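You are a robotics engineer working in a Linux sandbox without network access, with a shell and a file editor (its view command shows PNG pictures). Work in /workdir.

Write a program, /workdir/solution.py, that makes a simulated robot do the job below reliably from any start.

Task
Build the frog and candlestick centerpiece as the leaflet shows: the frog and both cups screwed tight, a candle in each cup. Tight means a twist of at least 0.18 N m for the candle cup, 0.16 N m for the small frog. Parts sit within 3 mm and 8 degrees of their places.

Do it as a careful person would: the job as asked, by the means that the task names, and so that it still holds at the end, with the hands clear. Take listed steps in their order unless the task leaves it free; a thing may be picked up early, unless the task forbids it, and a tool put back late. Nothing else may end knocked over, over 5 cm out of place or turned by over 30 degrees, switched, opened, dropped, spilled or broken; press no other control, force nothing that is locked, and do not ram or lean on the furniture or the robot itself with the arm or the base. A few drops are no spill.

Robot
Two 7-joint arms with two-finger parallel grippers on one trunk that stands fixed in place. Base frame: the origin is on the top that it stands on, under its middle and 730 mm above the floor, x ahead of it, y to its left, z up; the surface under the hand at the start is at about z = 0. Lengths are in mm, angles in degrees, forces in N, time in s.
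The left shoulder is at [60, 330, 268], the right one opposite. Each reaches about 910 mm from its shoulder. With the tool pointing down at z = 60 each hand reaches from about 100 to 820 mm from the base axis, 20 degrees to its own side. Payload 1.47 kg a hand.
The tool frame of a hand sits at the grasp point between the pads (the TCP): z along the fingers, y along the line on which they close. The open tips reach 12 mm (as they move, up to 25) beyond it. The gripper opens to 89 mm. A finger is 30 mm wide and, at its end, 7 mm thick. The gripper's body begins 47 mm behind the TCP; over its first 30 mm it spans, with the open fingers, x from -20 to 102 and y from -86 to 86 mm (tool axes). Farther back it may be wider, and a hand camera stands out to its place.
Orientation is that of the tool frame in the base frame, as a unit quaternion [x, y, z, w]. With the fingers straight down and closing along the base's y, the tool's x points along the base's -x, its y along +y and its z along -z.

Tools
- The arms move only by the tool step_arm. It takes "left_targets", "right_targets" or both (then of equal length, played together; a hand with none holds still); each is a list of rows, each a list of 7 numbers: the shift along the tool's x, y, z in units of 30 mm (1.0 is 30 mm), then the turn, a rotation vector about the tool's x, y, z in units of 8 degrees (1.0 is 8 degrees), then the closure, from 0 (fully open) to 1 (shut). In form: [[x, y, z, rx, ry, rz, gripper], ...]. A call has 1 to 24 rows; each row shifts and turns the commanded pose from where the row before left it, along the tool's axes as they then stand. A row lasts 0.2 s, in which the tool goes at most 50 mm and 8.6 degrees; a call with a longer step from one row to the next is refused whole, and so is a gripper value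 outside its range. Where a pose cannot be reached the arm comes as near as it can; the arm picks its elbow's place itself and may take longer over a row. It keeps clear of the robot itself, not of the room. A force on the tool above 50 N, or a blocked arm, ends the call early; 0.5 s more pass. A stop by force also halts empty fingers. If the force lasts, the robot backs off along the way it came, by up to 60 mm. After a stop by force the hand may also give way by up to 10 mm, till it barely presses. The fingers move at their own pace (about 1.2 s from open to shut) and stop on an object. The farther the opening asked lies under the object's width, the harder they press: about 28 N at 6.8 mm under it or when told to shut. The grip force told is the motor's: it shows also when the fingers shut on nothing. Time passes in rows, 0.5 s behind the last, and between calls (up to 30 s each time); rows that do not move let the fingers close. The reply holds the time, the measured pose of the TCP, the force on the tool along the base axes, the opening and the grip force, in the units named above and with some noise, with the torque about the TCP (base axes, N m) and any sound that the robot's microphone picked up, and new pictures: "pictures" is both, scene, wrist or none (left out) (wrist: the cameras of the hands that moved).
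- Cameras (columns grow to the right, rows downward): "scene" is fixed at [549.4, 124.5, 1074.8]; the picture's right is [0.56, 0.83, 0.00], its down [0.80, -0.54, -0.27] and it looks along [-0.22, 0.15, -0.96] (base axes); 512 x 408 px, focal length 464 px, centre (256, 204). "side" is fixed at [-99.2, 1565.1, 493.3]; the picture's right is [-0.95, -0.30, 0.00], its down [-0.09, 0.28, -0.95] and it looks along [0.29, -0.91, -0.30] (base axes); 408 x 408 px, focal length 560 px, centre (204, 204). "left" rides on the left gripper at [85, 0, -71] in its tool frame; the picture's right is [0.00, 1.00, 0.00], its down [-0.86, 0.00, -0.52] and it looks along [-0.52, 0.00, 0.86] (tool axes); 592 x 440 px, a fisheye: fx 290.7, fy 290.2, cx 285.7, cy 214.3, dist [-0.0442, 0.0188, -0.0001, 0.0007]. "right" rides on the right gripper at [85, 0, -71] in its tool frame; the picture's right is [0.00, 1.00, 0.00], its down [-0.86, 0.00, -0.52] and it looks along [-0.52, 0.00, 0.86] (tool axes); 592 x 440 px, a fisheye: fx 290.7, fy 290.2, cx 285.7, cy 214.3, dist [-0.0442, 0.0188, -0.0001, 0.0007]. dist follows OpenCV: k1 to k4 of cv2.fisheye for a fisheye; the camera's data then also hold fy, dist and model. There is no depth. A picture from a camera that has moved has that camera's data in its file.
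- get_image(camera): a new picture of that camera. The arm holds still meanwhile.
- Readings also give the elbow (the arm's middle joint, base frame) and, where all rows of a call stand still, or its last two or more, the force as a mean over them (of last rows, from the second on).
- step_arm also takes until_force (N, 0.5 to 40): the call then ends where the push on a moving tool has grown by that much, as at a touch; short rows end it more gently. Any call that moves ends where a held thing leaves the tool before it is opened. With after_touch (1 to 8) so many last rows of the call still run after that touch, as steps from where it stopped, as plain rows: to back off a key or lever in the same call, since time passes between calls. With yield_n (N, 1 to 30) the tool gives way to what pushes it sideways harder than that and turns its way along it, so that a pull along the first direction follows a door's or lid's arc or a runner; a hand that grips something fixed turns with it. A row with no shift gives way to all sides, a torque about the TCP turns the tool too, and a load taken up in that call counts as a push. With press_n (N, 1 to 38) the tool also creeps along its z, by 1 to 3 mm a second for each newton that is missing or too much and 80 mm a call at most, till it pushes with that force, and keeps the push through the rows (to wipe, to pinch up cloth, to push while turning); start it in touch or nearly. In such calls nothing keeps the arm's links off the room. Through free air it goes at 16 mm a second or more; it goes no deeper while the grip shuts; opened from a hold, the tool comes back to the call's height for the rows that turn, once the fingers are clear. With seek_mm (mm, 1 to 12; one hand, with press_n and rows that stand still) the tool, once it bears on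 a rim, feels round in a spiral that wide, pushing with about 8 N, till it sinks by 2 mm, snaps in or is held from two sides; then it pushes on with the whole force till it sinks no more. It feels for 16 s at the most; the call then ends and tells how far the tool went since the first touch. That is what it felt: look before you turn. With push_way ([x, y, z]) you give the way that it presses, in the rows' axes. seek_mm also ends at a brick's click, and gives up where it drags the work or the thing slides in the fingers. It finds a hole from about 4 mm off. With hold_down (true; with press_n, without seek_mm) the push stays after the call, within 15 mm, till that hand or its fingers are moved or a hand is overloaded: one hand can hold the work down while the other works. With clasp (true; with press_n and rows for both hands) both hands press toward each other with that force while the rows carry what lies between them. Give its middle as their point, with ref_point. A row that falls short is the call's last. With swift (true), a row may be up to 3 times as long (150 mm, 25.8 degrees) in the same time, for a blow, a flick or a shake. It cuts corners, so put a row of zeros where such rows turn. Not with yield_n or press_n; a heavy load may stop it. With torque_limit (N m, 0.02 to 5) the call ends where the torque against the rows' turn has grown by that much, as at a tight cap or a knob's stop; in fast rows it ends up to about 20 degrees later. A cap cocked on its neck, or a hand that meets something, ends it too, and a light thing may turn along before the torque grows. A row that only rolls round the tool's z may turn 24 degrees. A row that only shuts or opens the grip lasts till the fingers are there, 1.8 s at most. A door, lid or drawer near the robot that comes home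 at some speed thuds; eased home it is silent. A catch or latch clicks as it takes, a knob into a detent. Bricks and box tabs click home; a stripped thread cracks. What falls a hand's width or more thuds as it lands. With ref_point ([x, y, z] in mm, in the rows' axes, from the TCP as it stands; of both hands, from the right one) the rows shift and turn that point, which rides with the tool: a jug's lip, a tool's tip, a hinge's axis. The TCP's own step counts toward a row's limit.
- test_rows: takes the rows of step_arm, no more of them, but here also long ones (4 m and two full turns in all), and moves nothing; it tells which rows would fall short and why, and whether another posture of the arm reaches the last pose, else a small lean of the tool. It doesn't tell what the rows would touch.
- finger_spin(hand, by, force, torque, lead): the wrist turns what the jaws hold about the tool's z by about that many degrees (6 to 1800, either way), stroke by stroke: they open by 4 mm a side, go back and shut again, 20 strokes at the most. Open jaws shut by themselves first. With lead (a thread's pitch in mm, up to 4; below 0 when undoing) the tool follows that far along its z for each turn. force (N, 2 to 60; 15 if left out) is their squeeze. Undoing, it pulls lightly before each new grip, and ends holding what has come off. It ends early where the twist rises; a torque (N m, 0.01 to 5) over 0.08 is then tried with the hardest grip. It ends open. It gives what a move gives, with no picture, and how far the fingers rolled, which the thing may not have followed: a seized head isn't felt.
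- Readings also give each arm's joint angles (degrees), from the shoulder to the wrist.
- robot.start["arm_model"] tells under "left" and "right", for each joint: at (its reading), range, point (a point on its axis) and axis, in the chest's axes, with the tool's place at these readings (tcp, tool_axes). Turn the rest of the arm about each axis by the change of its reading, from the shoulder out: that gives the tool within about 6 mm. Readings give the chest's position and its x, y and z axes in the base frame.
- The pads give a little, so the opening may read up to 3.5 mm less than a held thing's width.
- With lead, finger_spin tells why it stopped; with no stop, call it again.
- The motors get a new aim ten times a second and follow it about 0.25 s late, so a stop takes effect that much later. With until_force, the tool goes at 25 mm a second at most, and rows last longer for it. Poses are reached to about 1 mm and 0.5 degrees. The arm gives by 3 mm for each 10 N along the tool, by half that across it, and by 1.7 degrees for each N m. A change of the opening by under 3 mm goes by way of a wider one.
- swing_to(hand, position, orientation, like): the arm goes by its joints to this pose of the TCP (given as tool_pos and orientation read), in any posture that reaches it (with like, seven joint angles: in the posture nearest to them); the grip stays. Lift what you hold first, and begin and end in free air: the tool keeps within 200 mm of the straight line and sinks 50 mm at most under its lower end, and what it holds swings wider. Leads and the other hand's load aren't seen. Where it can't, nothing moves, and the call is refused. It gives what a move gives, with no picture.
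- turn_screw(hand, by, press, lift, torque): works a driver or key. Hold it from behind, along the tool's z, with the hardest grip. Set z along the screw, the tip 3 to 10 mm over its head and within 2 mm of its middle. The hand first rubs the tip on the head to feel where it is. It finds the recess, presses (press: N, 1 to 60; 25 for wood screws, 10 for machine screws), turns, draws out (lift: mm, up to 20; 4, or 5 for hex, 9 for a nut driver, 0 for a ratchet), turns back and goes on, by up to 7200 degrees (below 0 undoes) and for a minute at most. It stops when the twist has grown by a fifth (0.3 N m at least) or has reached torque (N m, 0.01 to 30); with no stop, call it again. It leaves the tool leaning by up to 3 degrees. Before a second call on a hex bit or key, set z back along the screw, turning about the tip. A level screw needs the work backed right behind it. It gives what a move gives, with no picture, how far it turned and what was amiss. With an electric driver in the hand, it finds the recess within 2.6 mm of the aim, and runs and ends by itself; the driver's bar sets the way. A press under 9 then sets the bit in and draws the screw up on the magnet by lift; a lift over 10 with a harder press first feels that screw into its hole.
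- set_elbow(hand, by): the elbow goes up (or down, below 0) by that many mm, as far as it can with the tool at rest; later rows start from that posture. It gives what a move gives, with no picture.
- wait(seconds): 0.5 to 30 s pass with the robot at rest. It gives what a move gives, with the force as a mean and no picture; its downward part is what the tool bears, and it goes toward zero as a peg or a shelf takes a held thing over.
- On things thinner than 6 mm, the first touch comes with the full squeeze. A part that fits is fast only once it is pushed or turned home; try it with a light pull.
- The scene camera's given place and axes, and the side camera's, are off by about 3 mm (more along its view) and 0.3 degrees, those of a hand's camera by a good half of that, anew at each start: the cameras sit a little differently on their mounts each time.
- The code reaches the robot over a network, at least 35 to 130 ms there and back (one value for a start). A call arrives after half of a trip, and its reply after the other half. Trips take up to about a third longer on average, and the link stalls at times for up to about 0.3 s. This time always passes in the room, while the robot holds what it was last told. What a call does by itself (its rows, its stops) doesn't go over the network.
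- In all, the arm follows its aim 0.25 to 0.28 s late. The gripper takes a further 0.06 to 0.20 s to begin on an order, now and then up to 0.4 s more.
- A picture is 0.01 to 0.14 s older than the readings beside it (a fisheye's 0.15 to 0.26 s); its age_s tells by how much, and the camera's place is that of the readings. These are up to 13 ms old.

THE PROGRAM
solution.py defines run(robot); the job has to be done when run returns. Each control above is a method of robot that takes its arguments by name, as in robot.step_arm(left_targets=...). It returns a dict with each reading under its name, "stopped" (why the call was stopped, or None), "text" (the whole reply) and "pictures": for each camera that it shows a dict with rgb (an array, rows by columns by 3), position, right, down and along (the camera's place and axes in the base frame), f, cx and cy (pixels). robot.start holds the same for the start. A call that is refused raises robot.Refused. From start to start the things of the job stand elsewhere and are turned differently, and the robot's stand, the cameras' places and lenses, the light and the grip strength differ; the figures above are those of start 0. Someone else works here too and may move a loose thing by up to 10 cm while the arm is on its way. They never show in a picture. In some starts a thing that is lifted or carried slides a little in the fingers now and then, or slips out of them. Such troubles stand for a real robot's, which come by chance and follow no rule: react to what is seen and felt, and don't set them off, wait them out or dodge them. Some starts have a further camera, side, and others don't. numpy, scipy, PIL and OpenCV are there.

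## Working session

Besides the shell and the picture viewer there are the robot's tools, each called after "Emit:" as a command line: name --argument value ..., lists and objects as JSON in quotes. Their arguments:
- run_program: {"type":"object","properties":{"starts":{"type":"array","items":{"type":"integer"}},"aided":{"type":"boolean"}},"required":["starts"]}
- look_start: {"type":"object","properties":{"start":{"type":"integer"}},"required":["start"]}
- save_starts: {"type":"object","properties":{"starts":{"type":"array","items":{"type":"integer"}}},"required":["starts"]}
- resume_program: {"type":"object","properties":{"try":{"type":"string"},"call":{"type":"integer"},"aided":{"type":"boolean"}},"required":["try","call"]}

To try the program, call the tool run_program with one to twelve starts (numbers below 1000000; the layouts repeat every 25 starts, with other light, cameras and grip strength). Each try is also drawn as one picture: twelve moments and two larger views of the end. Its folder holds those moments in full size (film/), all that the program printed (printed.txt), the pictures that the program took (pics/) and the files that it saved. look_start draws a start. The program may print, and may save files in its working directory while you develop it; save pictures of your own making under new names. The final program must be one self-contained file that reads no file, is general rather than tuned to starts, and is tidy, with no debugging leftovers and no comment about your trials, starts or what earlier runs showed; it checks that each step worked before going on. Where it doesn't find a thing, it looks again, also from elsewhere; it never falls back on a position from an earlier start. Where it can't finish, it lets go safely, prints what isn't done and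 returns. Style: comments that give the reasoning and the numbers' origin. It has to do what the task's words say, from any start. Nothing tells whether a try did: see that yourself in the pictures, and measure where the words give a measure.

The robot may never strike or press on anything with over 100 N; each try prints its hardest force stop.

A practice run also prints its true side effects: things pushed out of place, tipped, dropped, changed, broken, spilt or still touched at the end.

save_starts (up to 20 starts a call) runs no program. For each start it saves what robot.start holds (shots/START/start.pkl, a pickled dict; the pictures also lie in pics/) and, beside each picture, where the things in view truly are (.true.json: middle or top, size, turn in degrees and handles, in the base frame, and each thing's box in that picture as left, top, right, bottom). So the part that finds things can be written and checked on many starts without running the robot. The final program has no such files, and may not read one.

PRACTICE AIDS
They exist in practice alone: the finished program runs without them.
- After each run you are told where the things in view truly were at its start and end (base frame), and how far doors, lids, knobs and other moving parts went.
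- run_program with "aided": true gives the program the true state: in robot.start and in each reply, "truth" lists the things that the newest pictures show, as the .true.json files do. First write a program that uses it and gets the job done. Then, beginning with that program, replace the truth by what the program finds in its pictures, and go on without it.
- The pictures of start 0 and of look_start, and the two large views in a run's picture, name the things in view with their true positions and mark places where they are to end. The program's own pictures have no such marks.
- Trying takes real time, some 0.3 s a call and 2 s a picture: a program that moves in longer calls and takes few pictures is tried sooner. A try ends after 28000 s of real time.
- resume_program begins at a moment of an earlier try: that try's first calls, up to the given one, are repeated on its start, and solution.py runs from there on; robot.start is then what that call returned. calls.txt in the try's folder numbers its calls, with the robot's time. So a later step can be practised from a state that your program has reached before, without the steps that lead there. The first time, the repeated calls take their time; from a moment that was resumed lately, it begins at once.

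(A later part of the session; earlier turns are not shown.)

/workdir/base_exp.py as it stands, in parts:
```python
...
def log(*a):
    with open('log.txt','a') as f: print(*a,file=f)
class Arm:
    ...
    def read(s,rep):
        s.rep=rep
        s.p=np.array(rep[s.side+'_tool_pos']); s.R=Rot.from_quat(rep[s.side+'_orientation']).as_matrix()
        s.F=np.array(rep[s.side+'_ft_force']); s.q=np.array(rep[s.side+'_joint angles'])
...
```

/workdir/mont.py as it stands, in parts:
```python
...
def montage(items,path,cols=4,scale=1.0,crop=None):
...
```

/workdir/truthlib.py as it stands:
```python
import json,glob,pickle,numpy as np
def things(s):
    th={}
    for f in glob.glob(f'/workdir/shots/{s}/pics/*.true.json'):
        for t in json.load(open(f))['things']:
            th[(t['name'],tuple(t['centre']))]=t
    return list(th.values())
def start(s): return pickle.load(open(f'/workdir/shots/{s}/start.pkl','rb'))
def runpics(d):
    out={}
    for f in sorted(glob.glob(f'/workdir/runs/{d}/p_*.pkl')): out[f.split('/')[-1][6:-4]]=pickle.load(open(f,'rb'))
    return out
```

View /workdir/view/a.png

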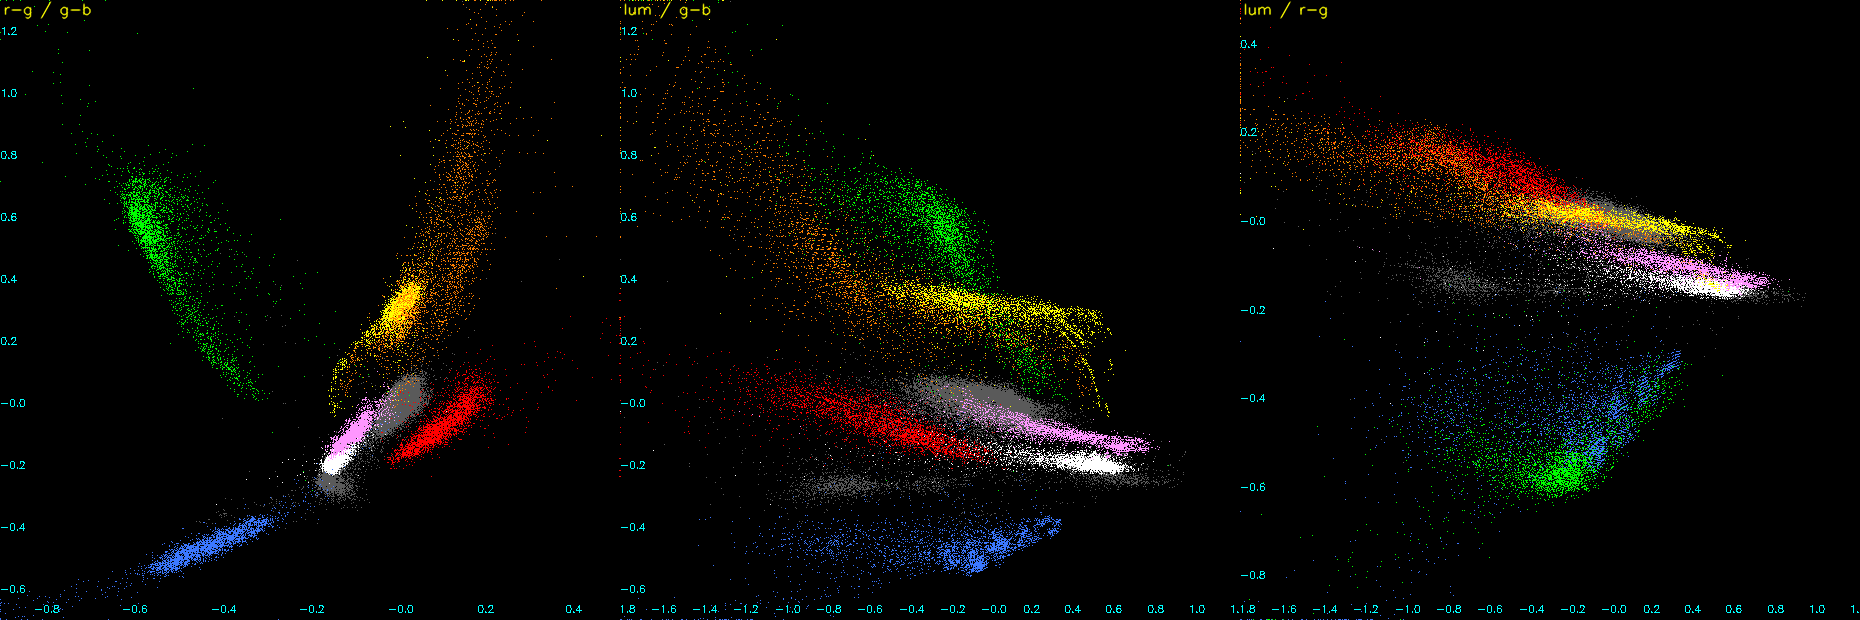

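```bash
mkdir -p /workdir/src; cd /workdir; cat > src/p0_head.py <<'EOF'
"""Builds the frog and candlestick centerpiece with two arms and their wrist cameras.

The table is surveyed once; then each part is looked at from close by, gripped, carried to
its rod, felt onto it and checked. Lengths are in mm, angles in degrees, forces in N.
"""
from collections import namedtuple

import cv2
import numpy as np
from scipy.optimize import least_squares
from scipy.spatial.transform import Rotation

# ------------------------------------------------------------------------------------ the kit

Kind = namedtuple("Kind", "colour profile width reach")


def ball_profile(radius, height):
    """Outline of a ball that is cut flat at both ends of its bore."""
    return [(np.sqrt(radius ** 2 - (z - height / 2) ** 2), z) for z in np.linspace(0, height, 7)]


# profile: (radius, height) corners of the turned outline, measured on close-up pictures.
# width: where the pads meet the part. reach: how high over the part's underside the finger tips
# end. Flat parts need all the depth there is; balls and the vase are held round their widest
# girth; the stem by its straight neck, as the jaws would squeeze its cone out; cups and candles
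# high enough for the tips to clear the pan and the cup below them.
KINDS = {
    "finial foot": Kind("green", [(28, 0), (28, 8), (15, 13), (15, 17)], 56, 1.5),
    "tapered stem": Kind("green", [(16, 0), (16, 3), (10.5, 17), (10.5, 22)], 21, 13),
    "finial collar": Kind("green", [(14, 0), (18, 4), (18, 6), (13, 10)], 36, 1.5),
    "finial ball": Kind("green", ball_profile(28, 50), 56, 11),
    "frog": Kind("green", [(20, 0), (20, 7), (21, 20), (17, 42), (9, 56)], 43, 1.5),
    "round foot": Kind("white", [(25, 0), (25, 7), (11.5, 14), (11.5, 18)], 50, 1.5),
    "ball bead": Kind("brown", ball_profile(17, 29), 34, 3),
    "vase spindle": Kind("white", [(10, 0), (16, 7), (17.5, 15), (16, 24), (9, 42), (12, 48), (12, 52)], 35, 4),
    "spacer ring": Kind("brass", [(16, 0), (17, 1.5), (17, 7), (15.5, 9)], 34, 1.5),
    "spool spindle": Kind("blue", [(15, 0), (15, 5), (9, 15), (15, 25), (15, 30)], 30, 1.5),
    "drip pan": Kind("brass", [(14, 0), (25, 6), (25, 10), (24, 11)], 50, 1.5),
    "candle cup": Kind("brass", [(15.5, 0), (15.5, 31), (16.5, 32), (16.5, 34)], 31, 6),
    "candle": Kind("white", [(11, 0), (11, 80)], 22, 40),
}
HEIGHT = {name: kind.profile[-1][1] for name, kind in KINDS.items()}
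RADIUS = {name: max(r for r, _ in kind.profile) for name, kind in KINDS.items()}
BORE = {name: 3.6 for name in KINDS if name not in ("frog", "candle")} | {"candle cup": 11.5}
SCREWED = ("frog", "candle cup")

BASE_SIZE = (300, 90, 22)
RODS = {"tall": (105, 179.5), "middle": (0, 128), "short": (-105, 140)}  # along the base, tip height

# The leaflet's steps 2 to 10, in its order.
STEPS = (
    [(name, "middle") for name in ("finial foot", "tapered stem", "finial collar", "finial ball", "frog")]
    + [(name, "tall") for name in ("round foot", "ball bead", "vase spindle", "spacer ring",
                                   "spool spindle", "drip pan")]
    + [(name, "short") for name in ("round foot", "vase spindle", "ball bead", "drip pan")]
    + [("candle cup", "tall"), ("candle cup", "short"), ("candle", "short"), ("candle", "tall")]
)

# ----------------------------------------------------------------------------------- geometry

UP = np.array([0.0, 0.0, 1.0])
DOWN = np.diag([-1.0, 1.0, -1.0])  # the tool's axes with the fingers straight down


def turn(axis, angle):
    return Rotation.from_euler(axis, angle, degrees=True).as_matrix()


def spin(vector):
    return Rotation.from_rotvec(vector, degrees=True).as_matrix()


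def spin_of(matrix):
    return Rotation.from_matrix(matrix).as_rotvec(degrees=True)


def wrap(angle):
    return (angle + 180) % 360 - 180


def heading(angle):
    return np.array([np.cos(np.radians(angle)), np.sin(np.radians(angle)), 0.0])


def bearing(vector):
    return np.degrees(np.arctan2(vector[1], vector[0]))


def unit(vectors):
    return vectors / np.maximum(np.linalg.norm(vectors, axis=-1, keepdims=True), 1e-9)


def apart(p, q):
    """Distance between two points as seen from above."""
    return float(np.hypot(p[0] - q[0], p[1] - q[1]))


def ramp(x, zero, one):
    return np.clip((x - zero) / (one - zero), 0, 1)


def circles(profile, foot, axis=UP, count=32):
    """Points on the circles of a turned outline whose underside has its middle at foot."""
    u = unit(np.cross(axis, [1, 0, 0] if abs(axis[0]) < 0.9 else [0, 1, 0]))
    angles = np.linspace(0, 2 * np.pi, count, endpoint=False)[:, None]
    ring = np.cos(angles) * u + np.sin(angles) * np.cross(axis, u)
    return np.concatenate([foot + z * axis + r * ring for r, z in profile])

EOF
cat > src/p1_view.py <<'EOF'

# ----------------------------------------------------------------------------------- pictures

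# The wrist camera's place and axes (right, down, along) in the tool frame, from the data sheet.
CAMERA_AT = np.array([85.0, 0.0, -71.0])
CAMERA_AXES = np.array([[0, 1, 0], [-0.856, 0, -0.517], [-0.517, 0, 0.856]])


def finger_tip(opening):
    """How far the tips reach beyond the TCP: they swing on 55 mm links, 12 mm out when open."""
    return np.sqrt(55 ** 2 - (opening / 2 - 9.04) ** 2) - 30.04


class View:
    """A picture, its camera, and how much each pixel looks like each material."""

    def __init__(self, picture, hand=None):
        self.hand, self.lens = hand, {k: v for k, v in picture.items() if k != "rgb"}
        self.size = np.array(picture["rgb"].shape[1::-1])
        self.axes = np.array([picture["right"], picture["down"], picture["along"]], float)
        self.position = np.array(picture["position"], float)
        self.usable = np.ones(picture["rgb"].shape[:2], np.uint8)
        if hand:
            self.tcp, self.tool = hand.position.copy(), self.axes.T @ CAMERA_AXES
            self.mask_gripper(hand.opening)
            self.remount(hand.mount)
        self.sort_colours(picture["rgb"])

    def remount(self, mount):
        """Places the camera by the tool's reading and the mount's error (shift, turn)."""
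        self.position = self.tcp + self.tool @ (CAMERA_AT + mount[:3])
        self.axes = CAMERA_AXES @ (self.tool @ spin(mount[3:])).T

    def mask_gripper(self, opening):
        """Leaves out the fingers, the palm and the black corners outside the fisheye's circle."""
        self.remount(np.zeros(6))
        self.usable[:] = 0
        cv2.circle(self.usable, (round(self.lens["cx"]), round(self.lens["cy"])), 300, 1, -1)
        self.usable[368:] = 0
        tip = finger_tip(opening)
        for side in (-1, 1):
            for section in ([(-1, 1), (10, 1), (16, -42), (-1, -42)], [(-1, -36), (18, -36), (44, -70), (-1, -70)]):
                corners = [(x, side * (opening / 2 + y), tip + z) for y, z in section for x in (-17, 17)]
                pixels = self.project(self.tcp + np.array(corners) @ self.tool.T)
                cv2.fillConvexPoly(self.usable, cv2.convexHull(pixels.round().astype(np.int32)), 0)

    def project(self, points):
        lens, q = self.lens, (points - self.position) @ self.axes.T
        off = np.maximum(np.hypot(q[..., 0], q[..., 1]), 1e-9)
        if "dist" in lens:
            angle = np.arctan2(off, q[..., 2])
            radius = angle * np.polyval([*lens["dist"][::-1], 1], np.minimum(angle, 1.5) ** 2)
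        else:
            radius = off / np.maximum(q[..., 2], 1e-3)
        focal = [lens["f"], lens.get("fy", lens["f"])]
        return q[..., :2] * (radius / off)[..., None] * focal + [lens["cx"], lens["cy"]]

    def rays(self, pixels):
        lens = self.lens
        q = (pixels - np.array([lens["cx"], lens["cy"]])) / [lens["f"], lens.get("fy", lens["f"])]
        radius = np.maximum(np.hypot(q[..., 0], q[..., 1]), 1e-9)
        angle = np.arctan(radius)
        if "dist" in lens:
            for _ in range(5):
                angle = radius / np.polyval([*lens["dist"][::-1], 1], angle ** 2)
        return np.dstack([q * (np.sin(angle) / radius)[..., None], np.cos(angle)]).reshape(*q.shape[:-1], 3) @ self.axes

    def on_level(self, pixels, height):
        """Where the pixels' rays meet a level plane; rays that don't fall end far away."""
        rays = self.rays(pixels)
        return self.position + rays * ((height - self.position[2]) / np.minimum(rays[..., 2:], -1e-3))

    def sample(self, image, pixels):
        flat = np.clip(pixels, -9, 9999).reshape(-1, 2).astype(np.float32)
        grid = np.resize(flat, (len(flat) // 1000 + 1, 1000, 2))  # cv2.remap wants short rows
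        values = cv2.remap(image, grid, None, cv2.INTER_LINEAR)
        return values.reshape(-1, *image.shape[2:])[:len(flat)].reshape(*pixels.shape[:-1], *image.shape[2:])

    def sees(self, pixels):
        return self.sample(self.usable, pixels) > 0

    def sort_colours(self, rgb):
        """Exposure and colour cast change with every picture, so colours are taken as log ratios
        to the table's. The table is the commonest warm tone where the work top should be."""
        logs = np.log(cv2.GaussianBlur(rgb.astype(np.float32), (0, 0), 0.6) + 6)
        tones = logs @ np.array([[1 / 3, 1, 0], [1 / 3, -1, 1], [1 / 3, 0, -1]], np.float32)
        pixels = np.mgrid[2:self.size[0]:5, 2:self.size[1]:5].reshape(2, -1).T.astype(float)
        ground = self.on_level(pixels, 0)
        wanted = self.sees(pixels) & (np.abs(ground[:, :2] - [300, 0]) < [380, 1000]).all(1)
        wood = self.sample(tones, pixels[wanted] if wanted.sum() > 300 else pixels)
        wood = wood[wood[:, 0] > np.log(30)] if (wood[:, 0] > np.log(30)).sum() > 100 else wood
        warmth = wood[:, 1] + wood[:, 2]
        table = np.median(wood[np.abs(warmth - np.percentile(warmth, 75)) < 0.05], 0)
        for _ in range(3):
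            table = np.median(wood[np.linalg.norm(wood[:, 1:] - table[1:], axis=1) < 0.1], 0)
        self.tones = (tones - table).astype(np.float16)

    def colour(self, name):
        """0 to 1 for each pixel. The limits lie midway between the materials' measured tones."""
        light, red, yellow = np.moveaxis(self.tones.astype(np.float32), -1, 0)
        if name == "green":
            return ramp(red, -0.14, -0.26) * ramp(yellow - red, 0.1, 0.3)
        if name == "blue":
            return ramp(red, -0.17, -0.27) * ramp(yellow, -0.24, -0.36)
        if name == "brass":
            return ramp(yellow - red, 0.08, 0.2) * ramp(red, -0.24, -0.18) * ramp(yellow - 0.25 * light, -0.2, -0.1)
        if name == "brown":
            return ramp(red - yellow, 0.06, 0.14) * ramp(red, -0.08, -0.02) * ramp(light, 0.2, 0)
        if name == "white":
            return ramp(red, -0.05, -0.1) * ramp(red, -0.28, -0.22) * ramp(yellow, 0, -0.05) * ramp(light, -0.4, -0.1)
        if name == "grey":
            return ramp(yellow, -0.1, -0.18) * ramp(red, -0.02, -0.08) * ramp(red, -0.32, -0.26)
        return ramp(np.abs(red - 0.4 * yellow), 0.09, 0.05) * ramp(np.abs(yellow), 0.17, 0.11) * ramp(light, -1.4, -1.1)

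    def outline(self, name, foot, axis=UP):
        """A part's convex outline in the picture."""
        return cv2.convexHull(self.project(circles(KINDS[name].profile, foot, axis)).astype(np.float32))[:, 0]

EOF
cat > dev.py <<'EOF'
import glob,pickle,json,numpy as np,cv2,types
from truthlib import *; from mont import *
src=''.join(open(f).read() for f in sorted(glob.glob('/workdir/src/p*.py')))
open('/workdir/_m.py','w').write(src)
from _m import *
class FH:
    def __init__(s,side): s.side=side; s.mount=np.zeros(6)
def views(d,sel=lambda n:True):
    H={'left':FH('left'),'right':FH('right')}; out={}
    for n,c in runpics(d).items():
        if not sel(n): continue
        h=None
        if 'dist' in c:
            h=H[c.get('cam') or ('right' if n.startswith('right') else 'left')]; h.position=c['tcp']; h.opening=c['opening']
        v=View(c,h); v.rgb=c['rgb']; v.name=n; out[n]=v
    return out
COL={'green':(0,255,0),'blue':(0,80,255),'brass':(255,220,0),'brown':(255,0,0),'white':(255,255,255),'grey':(90,0,140),'wood':(70,70,70)}
def classes(v):
    P=np.stack([v.colour(k)*(0.9 if k=='grey' else 1) for k in COL],-1); im=np.array(list(COL.values()),np.uint8)[P.argmax(-1)]; im[P.max(-1)<.5]=0
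    im[v.usable==0]=v.rgb[v.usable==0]; return im
EOF
python3 - <<'EOF'
from dev import *
out=[]
for d,ns in (('006_start3',('left_b0','left_m','right_a2','scene')),('006_start6',('right_m','right_a2','left_m','right_b1')),('006_start24',('right_m','right_a3','left_a4','scene')),('014_start0',('vaseA_at','vaseA_over','ring_over','bead_ontall'))):
    for n,v in views(d,lambda n:n in ns).items(): out.append((d[4:]+n,classes(v)))
montage(out,'view/a.png',cols=4,scale=.8)
EOF
```

```text
Traceback (most recent call last):
  File "<stdin>", line 4, in <module>
  File "/workdir/dev.py", line 15, in views
    v=View(c,h); v.rgb=c['rgb']; v.name=n; out[n]=v
  File "/workdir/_m.py", line 136, in __init__
    self.sort_colours(picture["rgb"])
    ~~~~~~~~~~~~~~~~~^^^^^^^^^^^^^^^^
  File "/workdir/_m.py", line 197, in sort_colours
    ground = self.on_level(pixels, 0)
  File "/workdir/_m.py", line 179, in on_level
    rays = self.rays(pixels)
  File "/workdir/_m.py", line 175, in rays
    return np.dstack([q * (np.sin(angle) / radius)[..., None], np.cos(angle)]).reshape(*q.shape[:-1], 3) @ self.axes
           ~~~~~~~~~^^^^^^^^^^^^^^^^^^^^^^^^^^^^^^^^^^^^^^^^^^^^^^^^^^^^^^^^^^
ValueError: all the input array dimensions except for the concatenation axis must match exactly, but along dimension 0, the array at index 0 has size 8364 and the array at index 1 has size 1
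```

View /workdir/view/a.png

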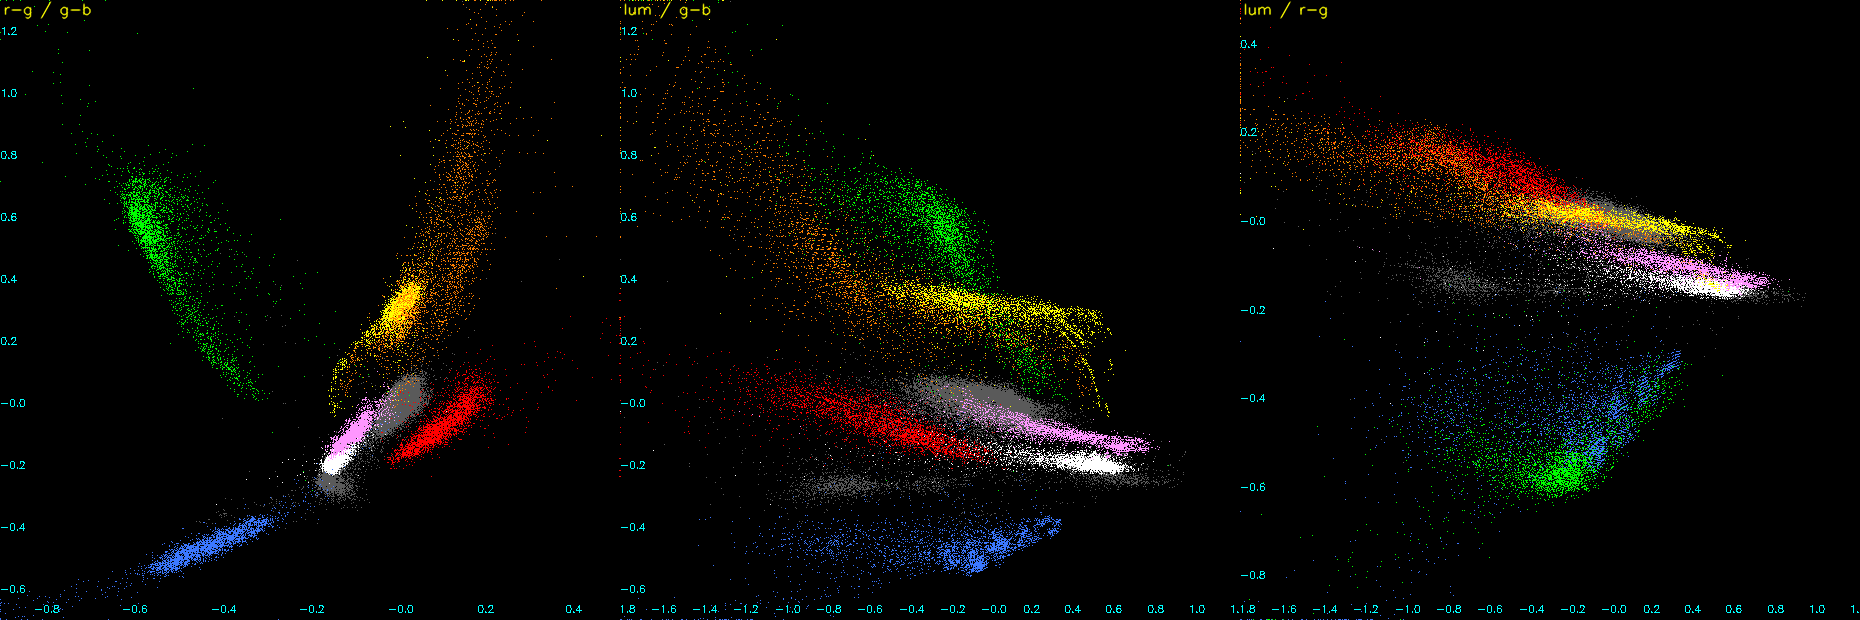

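```bash
cd /workdir; python3 - <<'EOF'
s=open('src/p1_view.py').read()
s=s.replace("""        return np.dstack([q * (np.sin(angle) / radius)[..., None], np.cos(angle)]).reshape(*q.shape[:-1], 3) @ self.axes
""","""        return np.concatenate([q * np.sin(angle) / radius, np.cos(angle)], -1) @ self.axes
""").replace("radius = np.maximum(np.hypot(q[..., 0], q[..., 1]), 1e-9)\n        angle = np.arctan(radius)","radius = np.maximum(np.linalg.norm(q, axis=-1, keepdims=True), 1e-9)\n        angle = np.arctan(radius)")
open('src/p1_view.py','w').write(s)
EOF
cat > t_cls.py <<'EOF'
from dev import *
out=[]
for d,ns in (('006_start3',('left_b0','left_m','right_a2','scene')),('006_start6',('right_m','right_a2','left_m','right_b1')),('006_start24',('right_m','right_a3','left_a4','scene')),('014_start0',('vaseA_at','vaseA_over','ring_over','bead_ontall'))):
    for n,v in views(d,lambda n:n in ns).items(): out.append((d[4:]+n,classes(v)))
montage(out,'view/b.png',cols=4,scale=.8)
EOF
python3 t_cls.py
```

```text
(no output)
```

View /workdir/view/b.png

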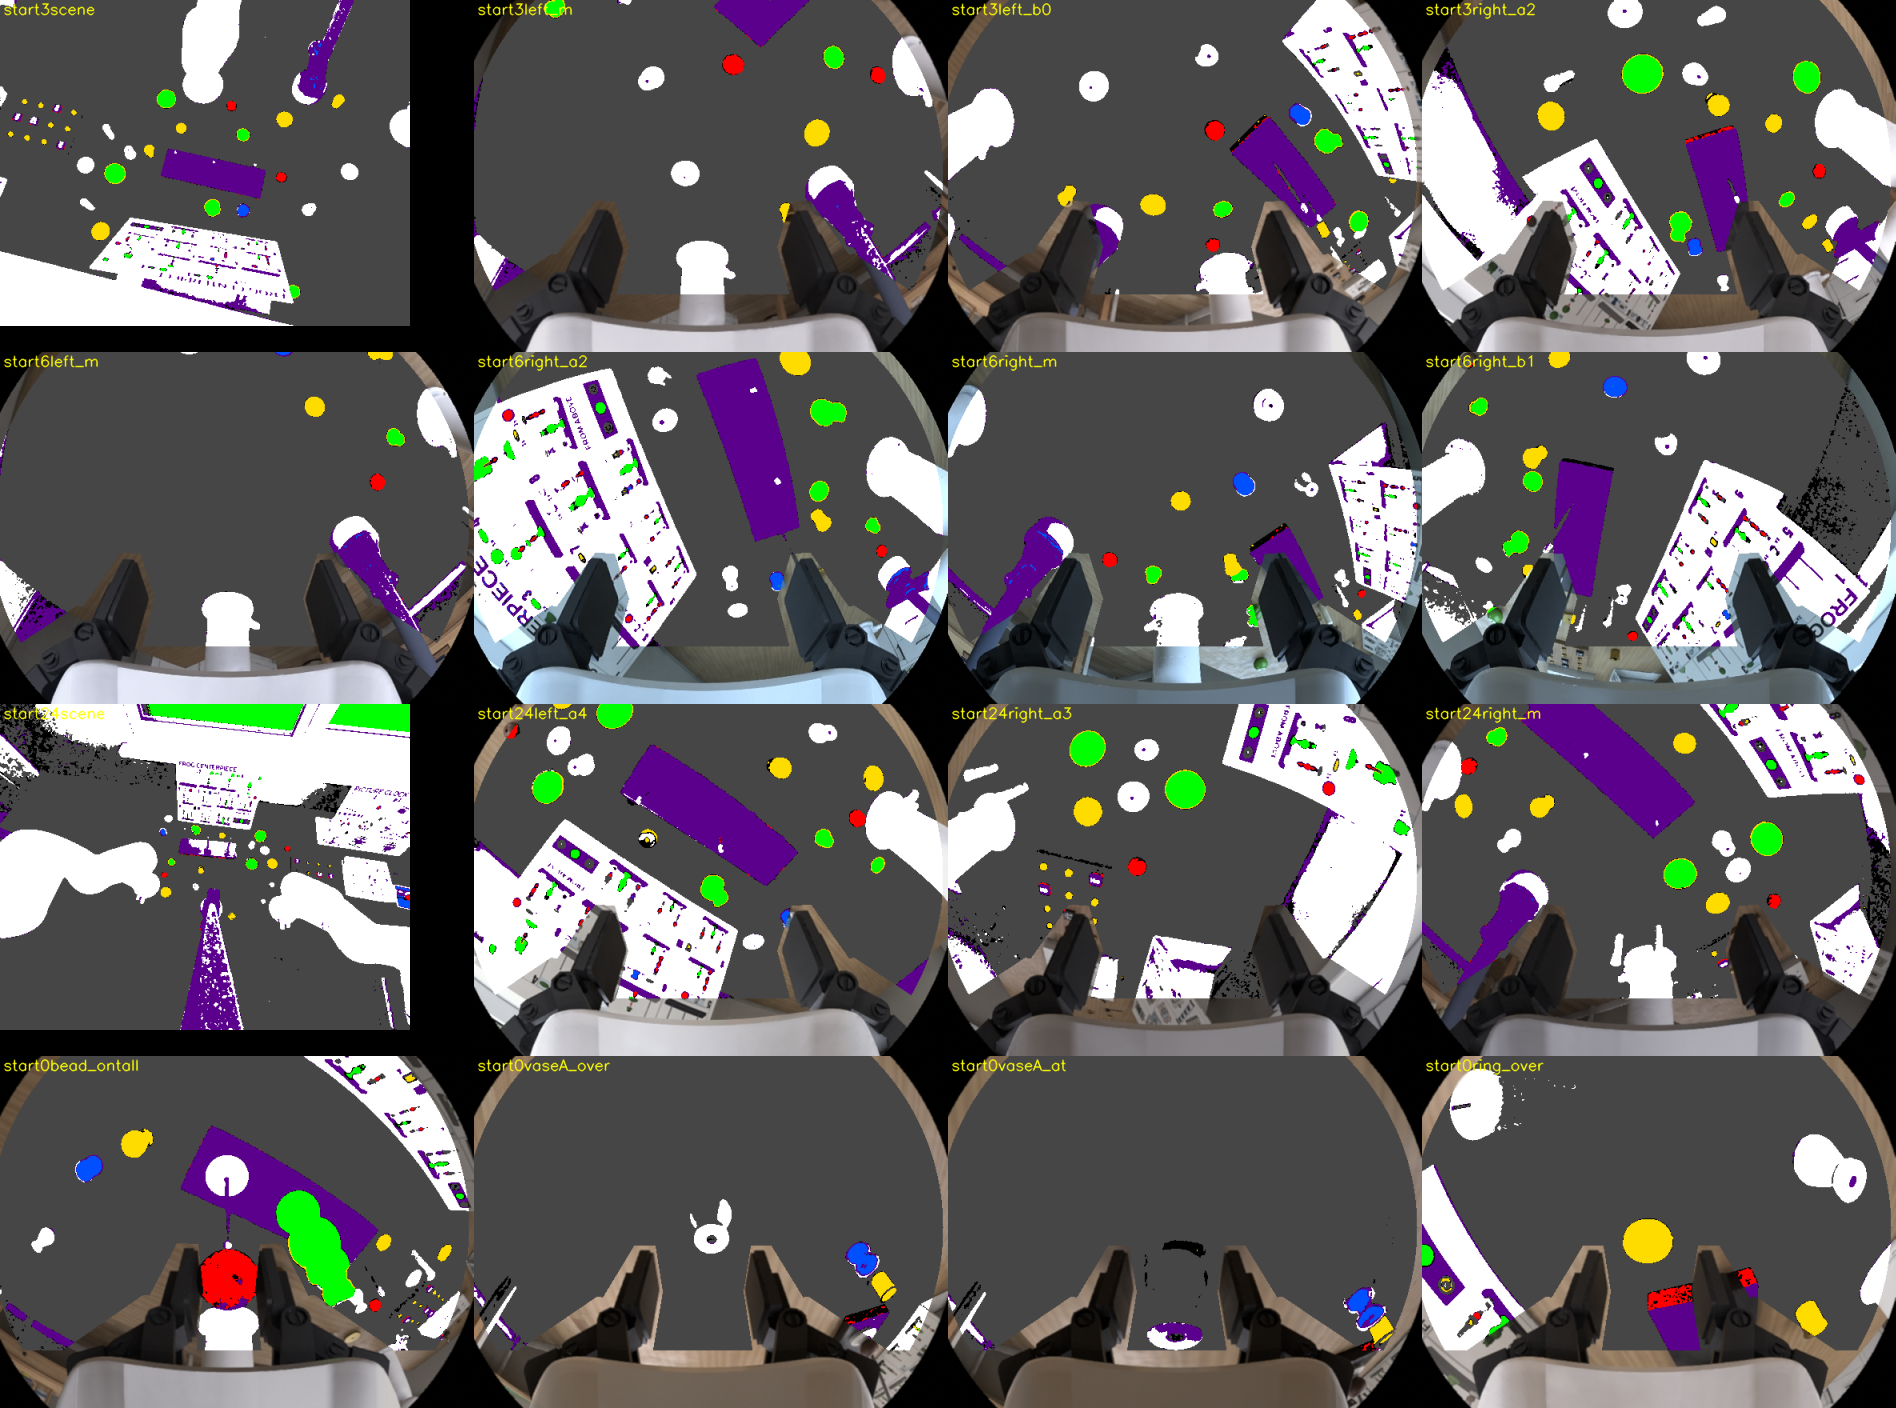

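```bash
cd /workdir; python3 - <<'EOF'
s=open('src/p1_view.py').read()
s=s[:s.index("    def outline(self")]+'''    def normals(self, points, tangents):
        along = unit(self.project(points + 0.1 * unit(tangents)) - self.project(points))
        return along[:, ::-1] * [1, -1]

    def outline(self, name, foot, axis=UP, count=48):
        """Points spread evenly round a part's outline as seen from here, and its way at each.
        Stretches where the convex hull only bridges a waist are left out."""
        points = circles(KINDS[name].profile, foot, axis)
        sight = unit(points.mean(0) - self.position)
        across = unit(np.cross(sight, self.axes[1]))
        q = (points - self.position) @ np.array([across, np.cross(sight, across), sight]).T
        flat = (1000 * q[:, :2] / q[:, 2:]).astype(np.float32)
        hull = cv2.convexHull(flat, returnPoints=False)[:, 0]
        following = np.roll(hull, -1)
        lengths = np.linalg.norm(flat[following] - flat[hull], axis=1)
        ends = np.cumsum(lengths)
        at = (np.arange(count) + 0.5) / count * ends[-1]
        i = np.searchsorted(ends, at)
        chords = points[following[i]] - points[hull[i]]
        spread = points[following[i]] - chords * ((ends[i] - at) / lengths[i])[:, None]
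        bridge = (np.abs(following[i] // 32 - hull[i] // 32) > 1) & (np.linalg.norm(chords, axis=1) > 15)
        return spread[~bridge], chords[~bridge]

    def edge_strength(self, points, tangents, span):
        """For each model point, how much of an edge lies at each half pixel along its normal."""
        normals = self.normals(points, tangents)
        offsets = np.arange(-span - 1, span + 1.1, 0.5)
        pixels = self.project(points)[:, None] + offsets[:, None] * normals[:, None]
        tones = self.sample(self.tones, pixels) * [1, 3, 2.5]  # hue varies less than light does
        step = np.linalg.norm(tones[:, 4:] - tones[:, :-4], axis=2).astype(np.float32)
        peak = cv2.dilate(step, np.ones((1, 11)))
        # Wood grain steps by under 0.08 in two pixels, a part's edge by 0.25 or more.
        return ramp(step, 0.05, 0.25) * (step / (peak + 1e-6)) ** 4, normals


def bore(name, foot, axis=UP, count=16):
    """Points round the mouth of a part's hole, and the circle's way at each."""
    middle = foot + HEIGHT[name] * axis
    points = circles([(BORE[name], 0)], middle, axis, count)
    return points, np.cross(axis, points - middle)


def part_edges(view, name, foot, axis=UP):
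    edges = [view.outline(name, foot, axis)]
    if name in BORE and (view.position - foot - HEIGHT[name] * axis) @ axis > 20:
        edges.append(bore(name, foot, axis))
    return tuple(np.concatenate(part) for part in zip(*edges))


def match(models, motions, spans):
    """Slides model edges over pictures. models: (view, points, tangents) each. motions: for each
    freedom, a function that gives the points' shift for one unit of it. spans: how far each is
    searched. Gives the best amounts, and for each model the share of its edge that was found."""
    strengths, slopes, owners = [], [], []
    for index, (view, points, tangents) in enumerate(models):
        pixels = view.project(points)
        seen = view.sees(pixels)
        if seen.sum() < 6:
            continue
        points, pixels = points[seen], pixels[seen]
        strength, normals = view.edge_strength(points, tangents[seen], 30)
        slopes.append(np.stack([((view.project(points + move(points)) - pixels) * normals).sum(1) for move in motions]))
        strengths.append(strength)
        owners.append(np.full(len(points), index))
    best, shares = np.zeros(len(motions)), np.zeros(len(models))
    if not strengths:
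        return best, shares
    strength, slope, owner = np.concatenate(strengths), np.concatenate(slopes, 1), np.concatenate(owners)
    rows = np.arange(len(owner))

    def found(amounts):
        at = np.clip(2 * (amounts @ slope + 30), 0, strength.shape[1] - 1.001)
        low = at.astype(int)
        return strength[rows, low] * (1 + low - at) + strength[rows, low + 1] * (at - low)

    # A coarse grid in steps of about a pixel, then finer ones round the best point.
    spans = np.array(spans, float)
    steps = np.maximum(1 / np.abs(slope).max(1), spans / (20 if len(spans) < 3 else 7))
    for _ in range(3):
        ticks = [np.arange(-np.ceil(span / step), np.ceil(span / step) + 1) * step for span, step in zip(spans, steps)]
        grid = best + np.stack(np.meshgrid(*ticks), -1).reshape(-1, len(spans))
        best = grid[np.argmax(found(grid).sum(1))]
        spans, steps = steps, steps / 3
    return best, np.bincount(owner, found(best), len(models)) / np.maximum(np.bincount(owner, None, len(models)), 1)


def shift(vector):
    return lambda points: np.asarray(vector, float)


LEVEL_SHIFTS = [shift([1, 0, 0]), shift([0, 1, 0])]

'''
s=s.replace("self.tones = (tones - table).astype(np.float16)","self.tones, self.colours = (tones - table).astype(np.float32), {}")
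s=s.replace('''    def colour(self, name):
        """0 to 1 for each pixel. The limits lie midway between the materials' measured tones."""
        light, red, yellow = np.moveaxis(self.tones.astype(np.float32), -1, 0)
''','''    def colour(self, name, pixels=None):
        """0 to 1 for each pixel. The limits lie midway between the materials' measured tones."""
        light, red, yellow = np.moveaxis(self.tones if pixels is None else self.sample(self.tones, pixels), -1, 0)
''').replace("self.tones, self.colours = (tones - table).astype(np.float32), {}","self.tones = (tones - table).astype(np.float32)")
open('src/p1_view.py','w').write(s)
EOF
cat > src/p2_find.py <<'EOF'

# ------------------------------------------------------------------------------ finding things


class Part:
    """A loose part. foot is the middle of its underside."""

    def __init__(self, name, foot, score=0.0):
        self.name, self.foot, self.score = name, np.array(foot, float), score


def on_table(point):
    return -80 < point[0] < 760 and abs(point[1]) < 1000


def guesses(view, names):
    """(name, foot) for each patch of colour that has about the size of such a part."""
    for colour in {KINDS[name].colour for name in names}:
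        mask = cv2.morphologyEx(((view.colour(colour) > 0.5) & (view.usable > 0)).astype(np.uint8),
                                cv2.MORPH_OPEN, np.ones((3, 3)))
        _, _, stats, middles = cv2.connectedComponentsWithStats(mask)
        for area, middle in zip(stats[1:, cv2.CC_STAT_AREA], middles[1:]):
            for name in (name for name in names if KINDS[name].colour == colour and area >= 25):
                # The shaded side of a white part takes on the table's colour; its top stays white.
                foot = view.on_level(middle, HEIGHT[name] * (0.7 if colour == "white" else 0.5)) * [1, 1, 0]
                if not on_table(foot) or not in_view(view, name, foot, 0.5):
                    continue
                pixels = view.project(view.outline(name, foot)[0])
                ratio = area / cv2.contourArea(pixels.astype(np.float32))
                around = middle + 1.35 * (pixels - middle)
                if (0.15 if colour == "white" else 0.45) < ratio < 1.6 and view.colour("wood", around).mean() > 0.3:
                    yield name, foot


def in_view(view, name, foot, share=0.7):
    """Whether that much of the part shows, large enough and from more than 25 degrees above."""
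    sight = view.position - foot
    far = np.linalg.norm(sight)
    if far > 2.4 * view.lens["f"] or sight[2] < 0.42 * far:
        return False
    return view.sees(view.project(circles(KINDS[name].profile, foot, count=8))).mean() >= share


def colour_fit(view, name, foot, axis=UP):
    """How well the part's colour fills its outline and ends there."""
    pixels = view.project(view.outline(name, foot, axis)[0])
    middle = view.project(foot + HEIGHT[name] / 2 * axis)
    spokes = pixels - middle
    inside = np.concatenate([middle + share * spokes for share in (0.45, 0.65, 0.85)])
    outside = pixels + 0.1 * spokes + 2 * unit(spokes)
    filled, spilt = (view.colour(KINDS[name].colour, p[view.sees(p)]).sum() / max(view.sees(p).sum(), 1)
                     for p in (inside, outside))
    return (min(1, 1.6 * filled) if KINDS[name].colour == "white" else filled) - spilt


def fit_part(views, name, foot, span):
    """The upright part that best explains the nearest views; its score is 1 for a perfect fit."""
    views = sorted((view for view in views if in_view(view, name, foot)),
                   key=lambda view: np.linalg.norm(view.position - foot) / view.lens["f"])[:6]
    if not views:
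        return Part(name, foot)
    for span in (span, 2):
        step, shares = match([(view, *part_edges(view, name, foot)) for view in views], LEVEL_SHIFTS, [span] * 2)
        foot = foot + [*step, 0]
    scores = sorted(((share + colour_fit(view, name, foot)) / 2 for view, share in zip(views, shares)), reverse=True)
    # Some views are hidden by other things, so only the better ones count.
    return Part(name, foot, np.mean(scores[:max(2, len(scores) - 2)]))


def sight_parts(views, names):
    """Every place where one of these parts may stand, best first."""
    tried, parts = [], []
    for view in views:
        for name, foot in guesses(view, names):
            if all(name != other or apart(foot, at) > 8 for other, at in tried):
                parts.append(fit_part(views, name, foot, 16 if KINDS[name].colour == "white" else 10))
                tried += [(name, foot), (name, parts[-1].foot)]
    return sorted(parts, key=lambda part: -part.score)
EOF
cat > t_inv.py <<'EOF'
from dev import *
import time,sys
for s in map(int,sys.argv[1:]):
    V=views('006_start%d'%s); t=time.time(); P=sight_parts(list(V.values()),list(KINDS)); T=things(s)
    print('start',s,len(P),'%.1f s'%(time.time()-t)); sites=[]
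    for p in P:
        for S in sites:
            if apart(S[0].foot,p.foot)<25:
                if all(q.name!=p.name for q in S): S.append(p)
                break
        else: sites.append([p])
    for S in sites[:23]:
        p=S[0]; t=min(T,key=lambda t:apart(t['centre'],p.foot)); d=apart(t['centre'],p.foot)
        ok=d<20 and t['name'].endswith(p.name)
        print('  %-14s %.2f'%(p.name,p.score),'d %.1f'%d if ok else ('WRONG '+t['name'] if d<20 else p.foot[:2].round()),'|',*['%s %.2f'%(q.name.split()[-1],q.score) for q in S[1:3]])
EOF
python3 t_inv.py 3 24
```

```text
start 3 187 16.7 s
  candle         0.90 [ 299. -560.] | spindle 0.49 foot 0.34
  finial collar  0.85 d 0.9 | stem 0.78 frog 0.32
  round foot     0.84 d 1.7 | spindle 0.60 candle 0.42
  drip pan       0.83 d 1.2 | cup 0.65
  finial foot    0.83 d 2.2 | ball 0.55 frog 0.50
  finial ball    0.82 d 1.2 | frog 0.58 foot 0.51
  ball bead      0.82 d 1.8 |
  drip pan       0.82 d 0.9 | cup 0.49 ring 0.38
  spool spindle  0.82 d 0.1 |
  spacer ring    0.81 d 1.0 | cup 0.36 pan 0.31
  vase spindle   0.80 d 1.1 | foot 0.59 candle 0.50
  vase spindle   0.80 d 0.7 | candle 0.57 foot 0.46
  candle         0.80 d 0.7 | spindle 0.38 foot 0.27
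  ball bead      0.79 d 0.7 |
  tapered stem   0.79 d 2.4 | collar 0.60
  round foot     0.77 d 1.7 | spindle 0.52
  candle cup     0.69 [ 322. -429.] | ring 0.43 pan 0.38
  candle cup     0.68 [23. 96.] | ring 0.50 pan 0.48
  frog           0.58 [ 448. -213.] | foot 0.53 ball 0.51
  round foot     0.47 [ 6. 24.] | spindle 0.45
  vase spindle   0.41 [ 13. -32.] |
  candle         0.40 [ 43. -48.] |
  candle         0.38 [ 73. -13.] |
start 24 160 16.6 s
  finial foot    0.83 d 2.1 | ball 0.61 frog 0.57
  finial collar  0.82 d 0.6 | stem 0.67
  vase spindle   0.82 d 1.5 | foot 0.56 candle 0.52
  vase spindle   0.81 d 2.0 | foot 0.51 candle 0.50
  drip pan       0.81 d 2.4 | cup 0.51 ring 0.39
  spacer ring    0.80 d 1.7 | cup 0.54 pan 0.27
  drip pan       0.79 d 1.0 | cup 0.57 ring 0.33
  finial ball    0.79 d 0.7 | frog 0.56 foot 0.51
  tapered stem   0.78 d 1.2 | collar 0.64
  candle         0.78 [  66. -216.] | spindle 0.44 foot 0.31
  spool spindle  0.77 d 1.1 |
  round foot     0.77 d 1.0 | spindle 0.45 candle 0.29
  round foot     0.76 d 1.3 | spindle 0.48 candle 0.41
  ball bead      0.76 d 1.9 |
  ball bead      0.72 d 0.6 |
  candle cup     0.70 [-16. -97.] | ring 0.55 pan 0.46
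  frog           0.69 [410. 150.] | collar 0.57 ball 0.53
  candle cup     0.69 [179.  82.] | ring 0.47 pan 0.35
  candle         0.68 d 2.5 | spindle 0.45 foot 0.28
  candle         0.50 [109.  79.] |
  candle         0.47 [ 244. -882.] | foot 0.39 spindle 0.34
  round foot     0.45 [ 10. -24.] | spindle 0.43
  spool spindle  0.43 [ 194. -887.] | foot 0.08 candle 0.06
```

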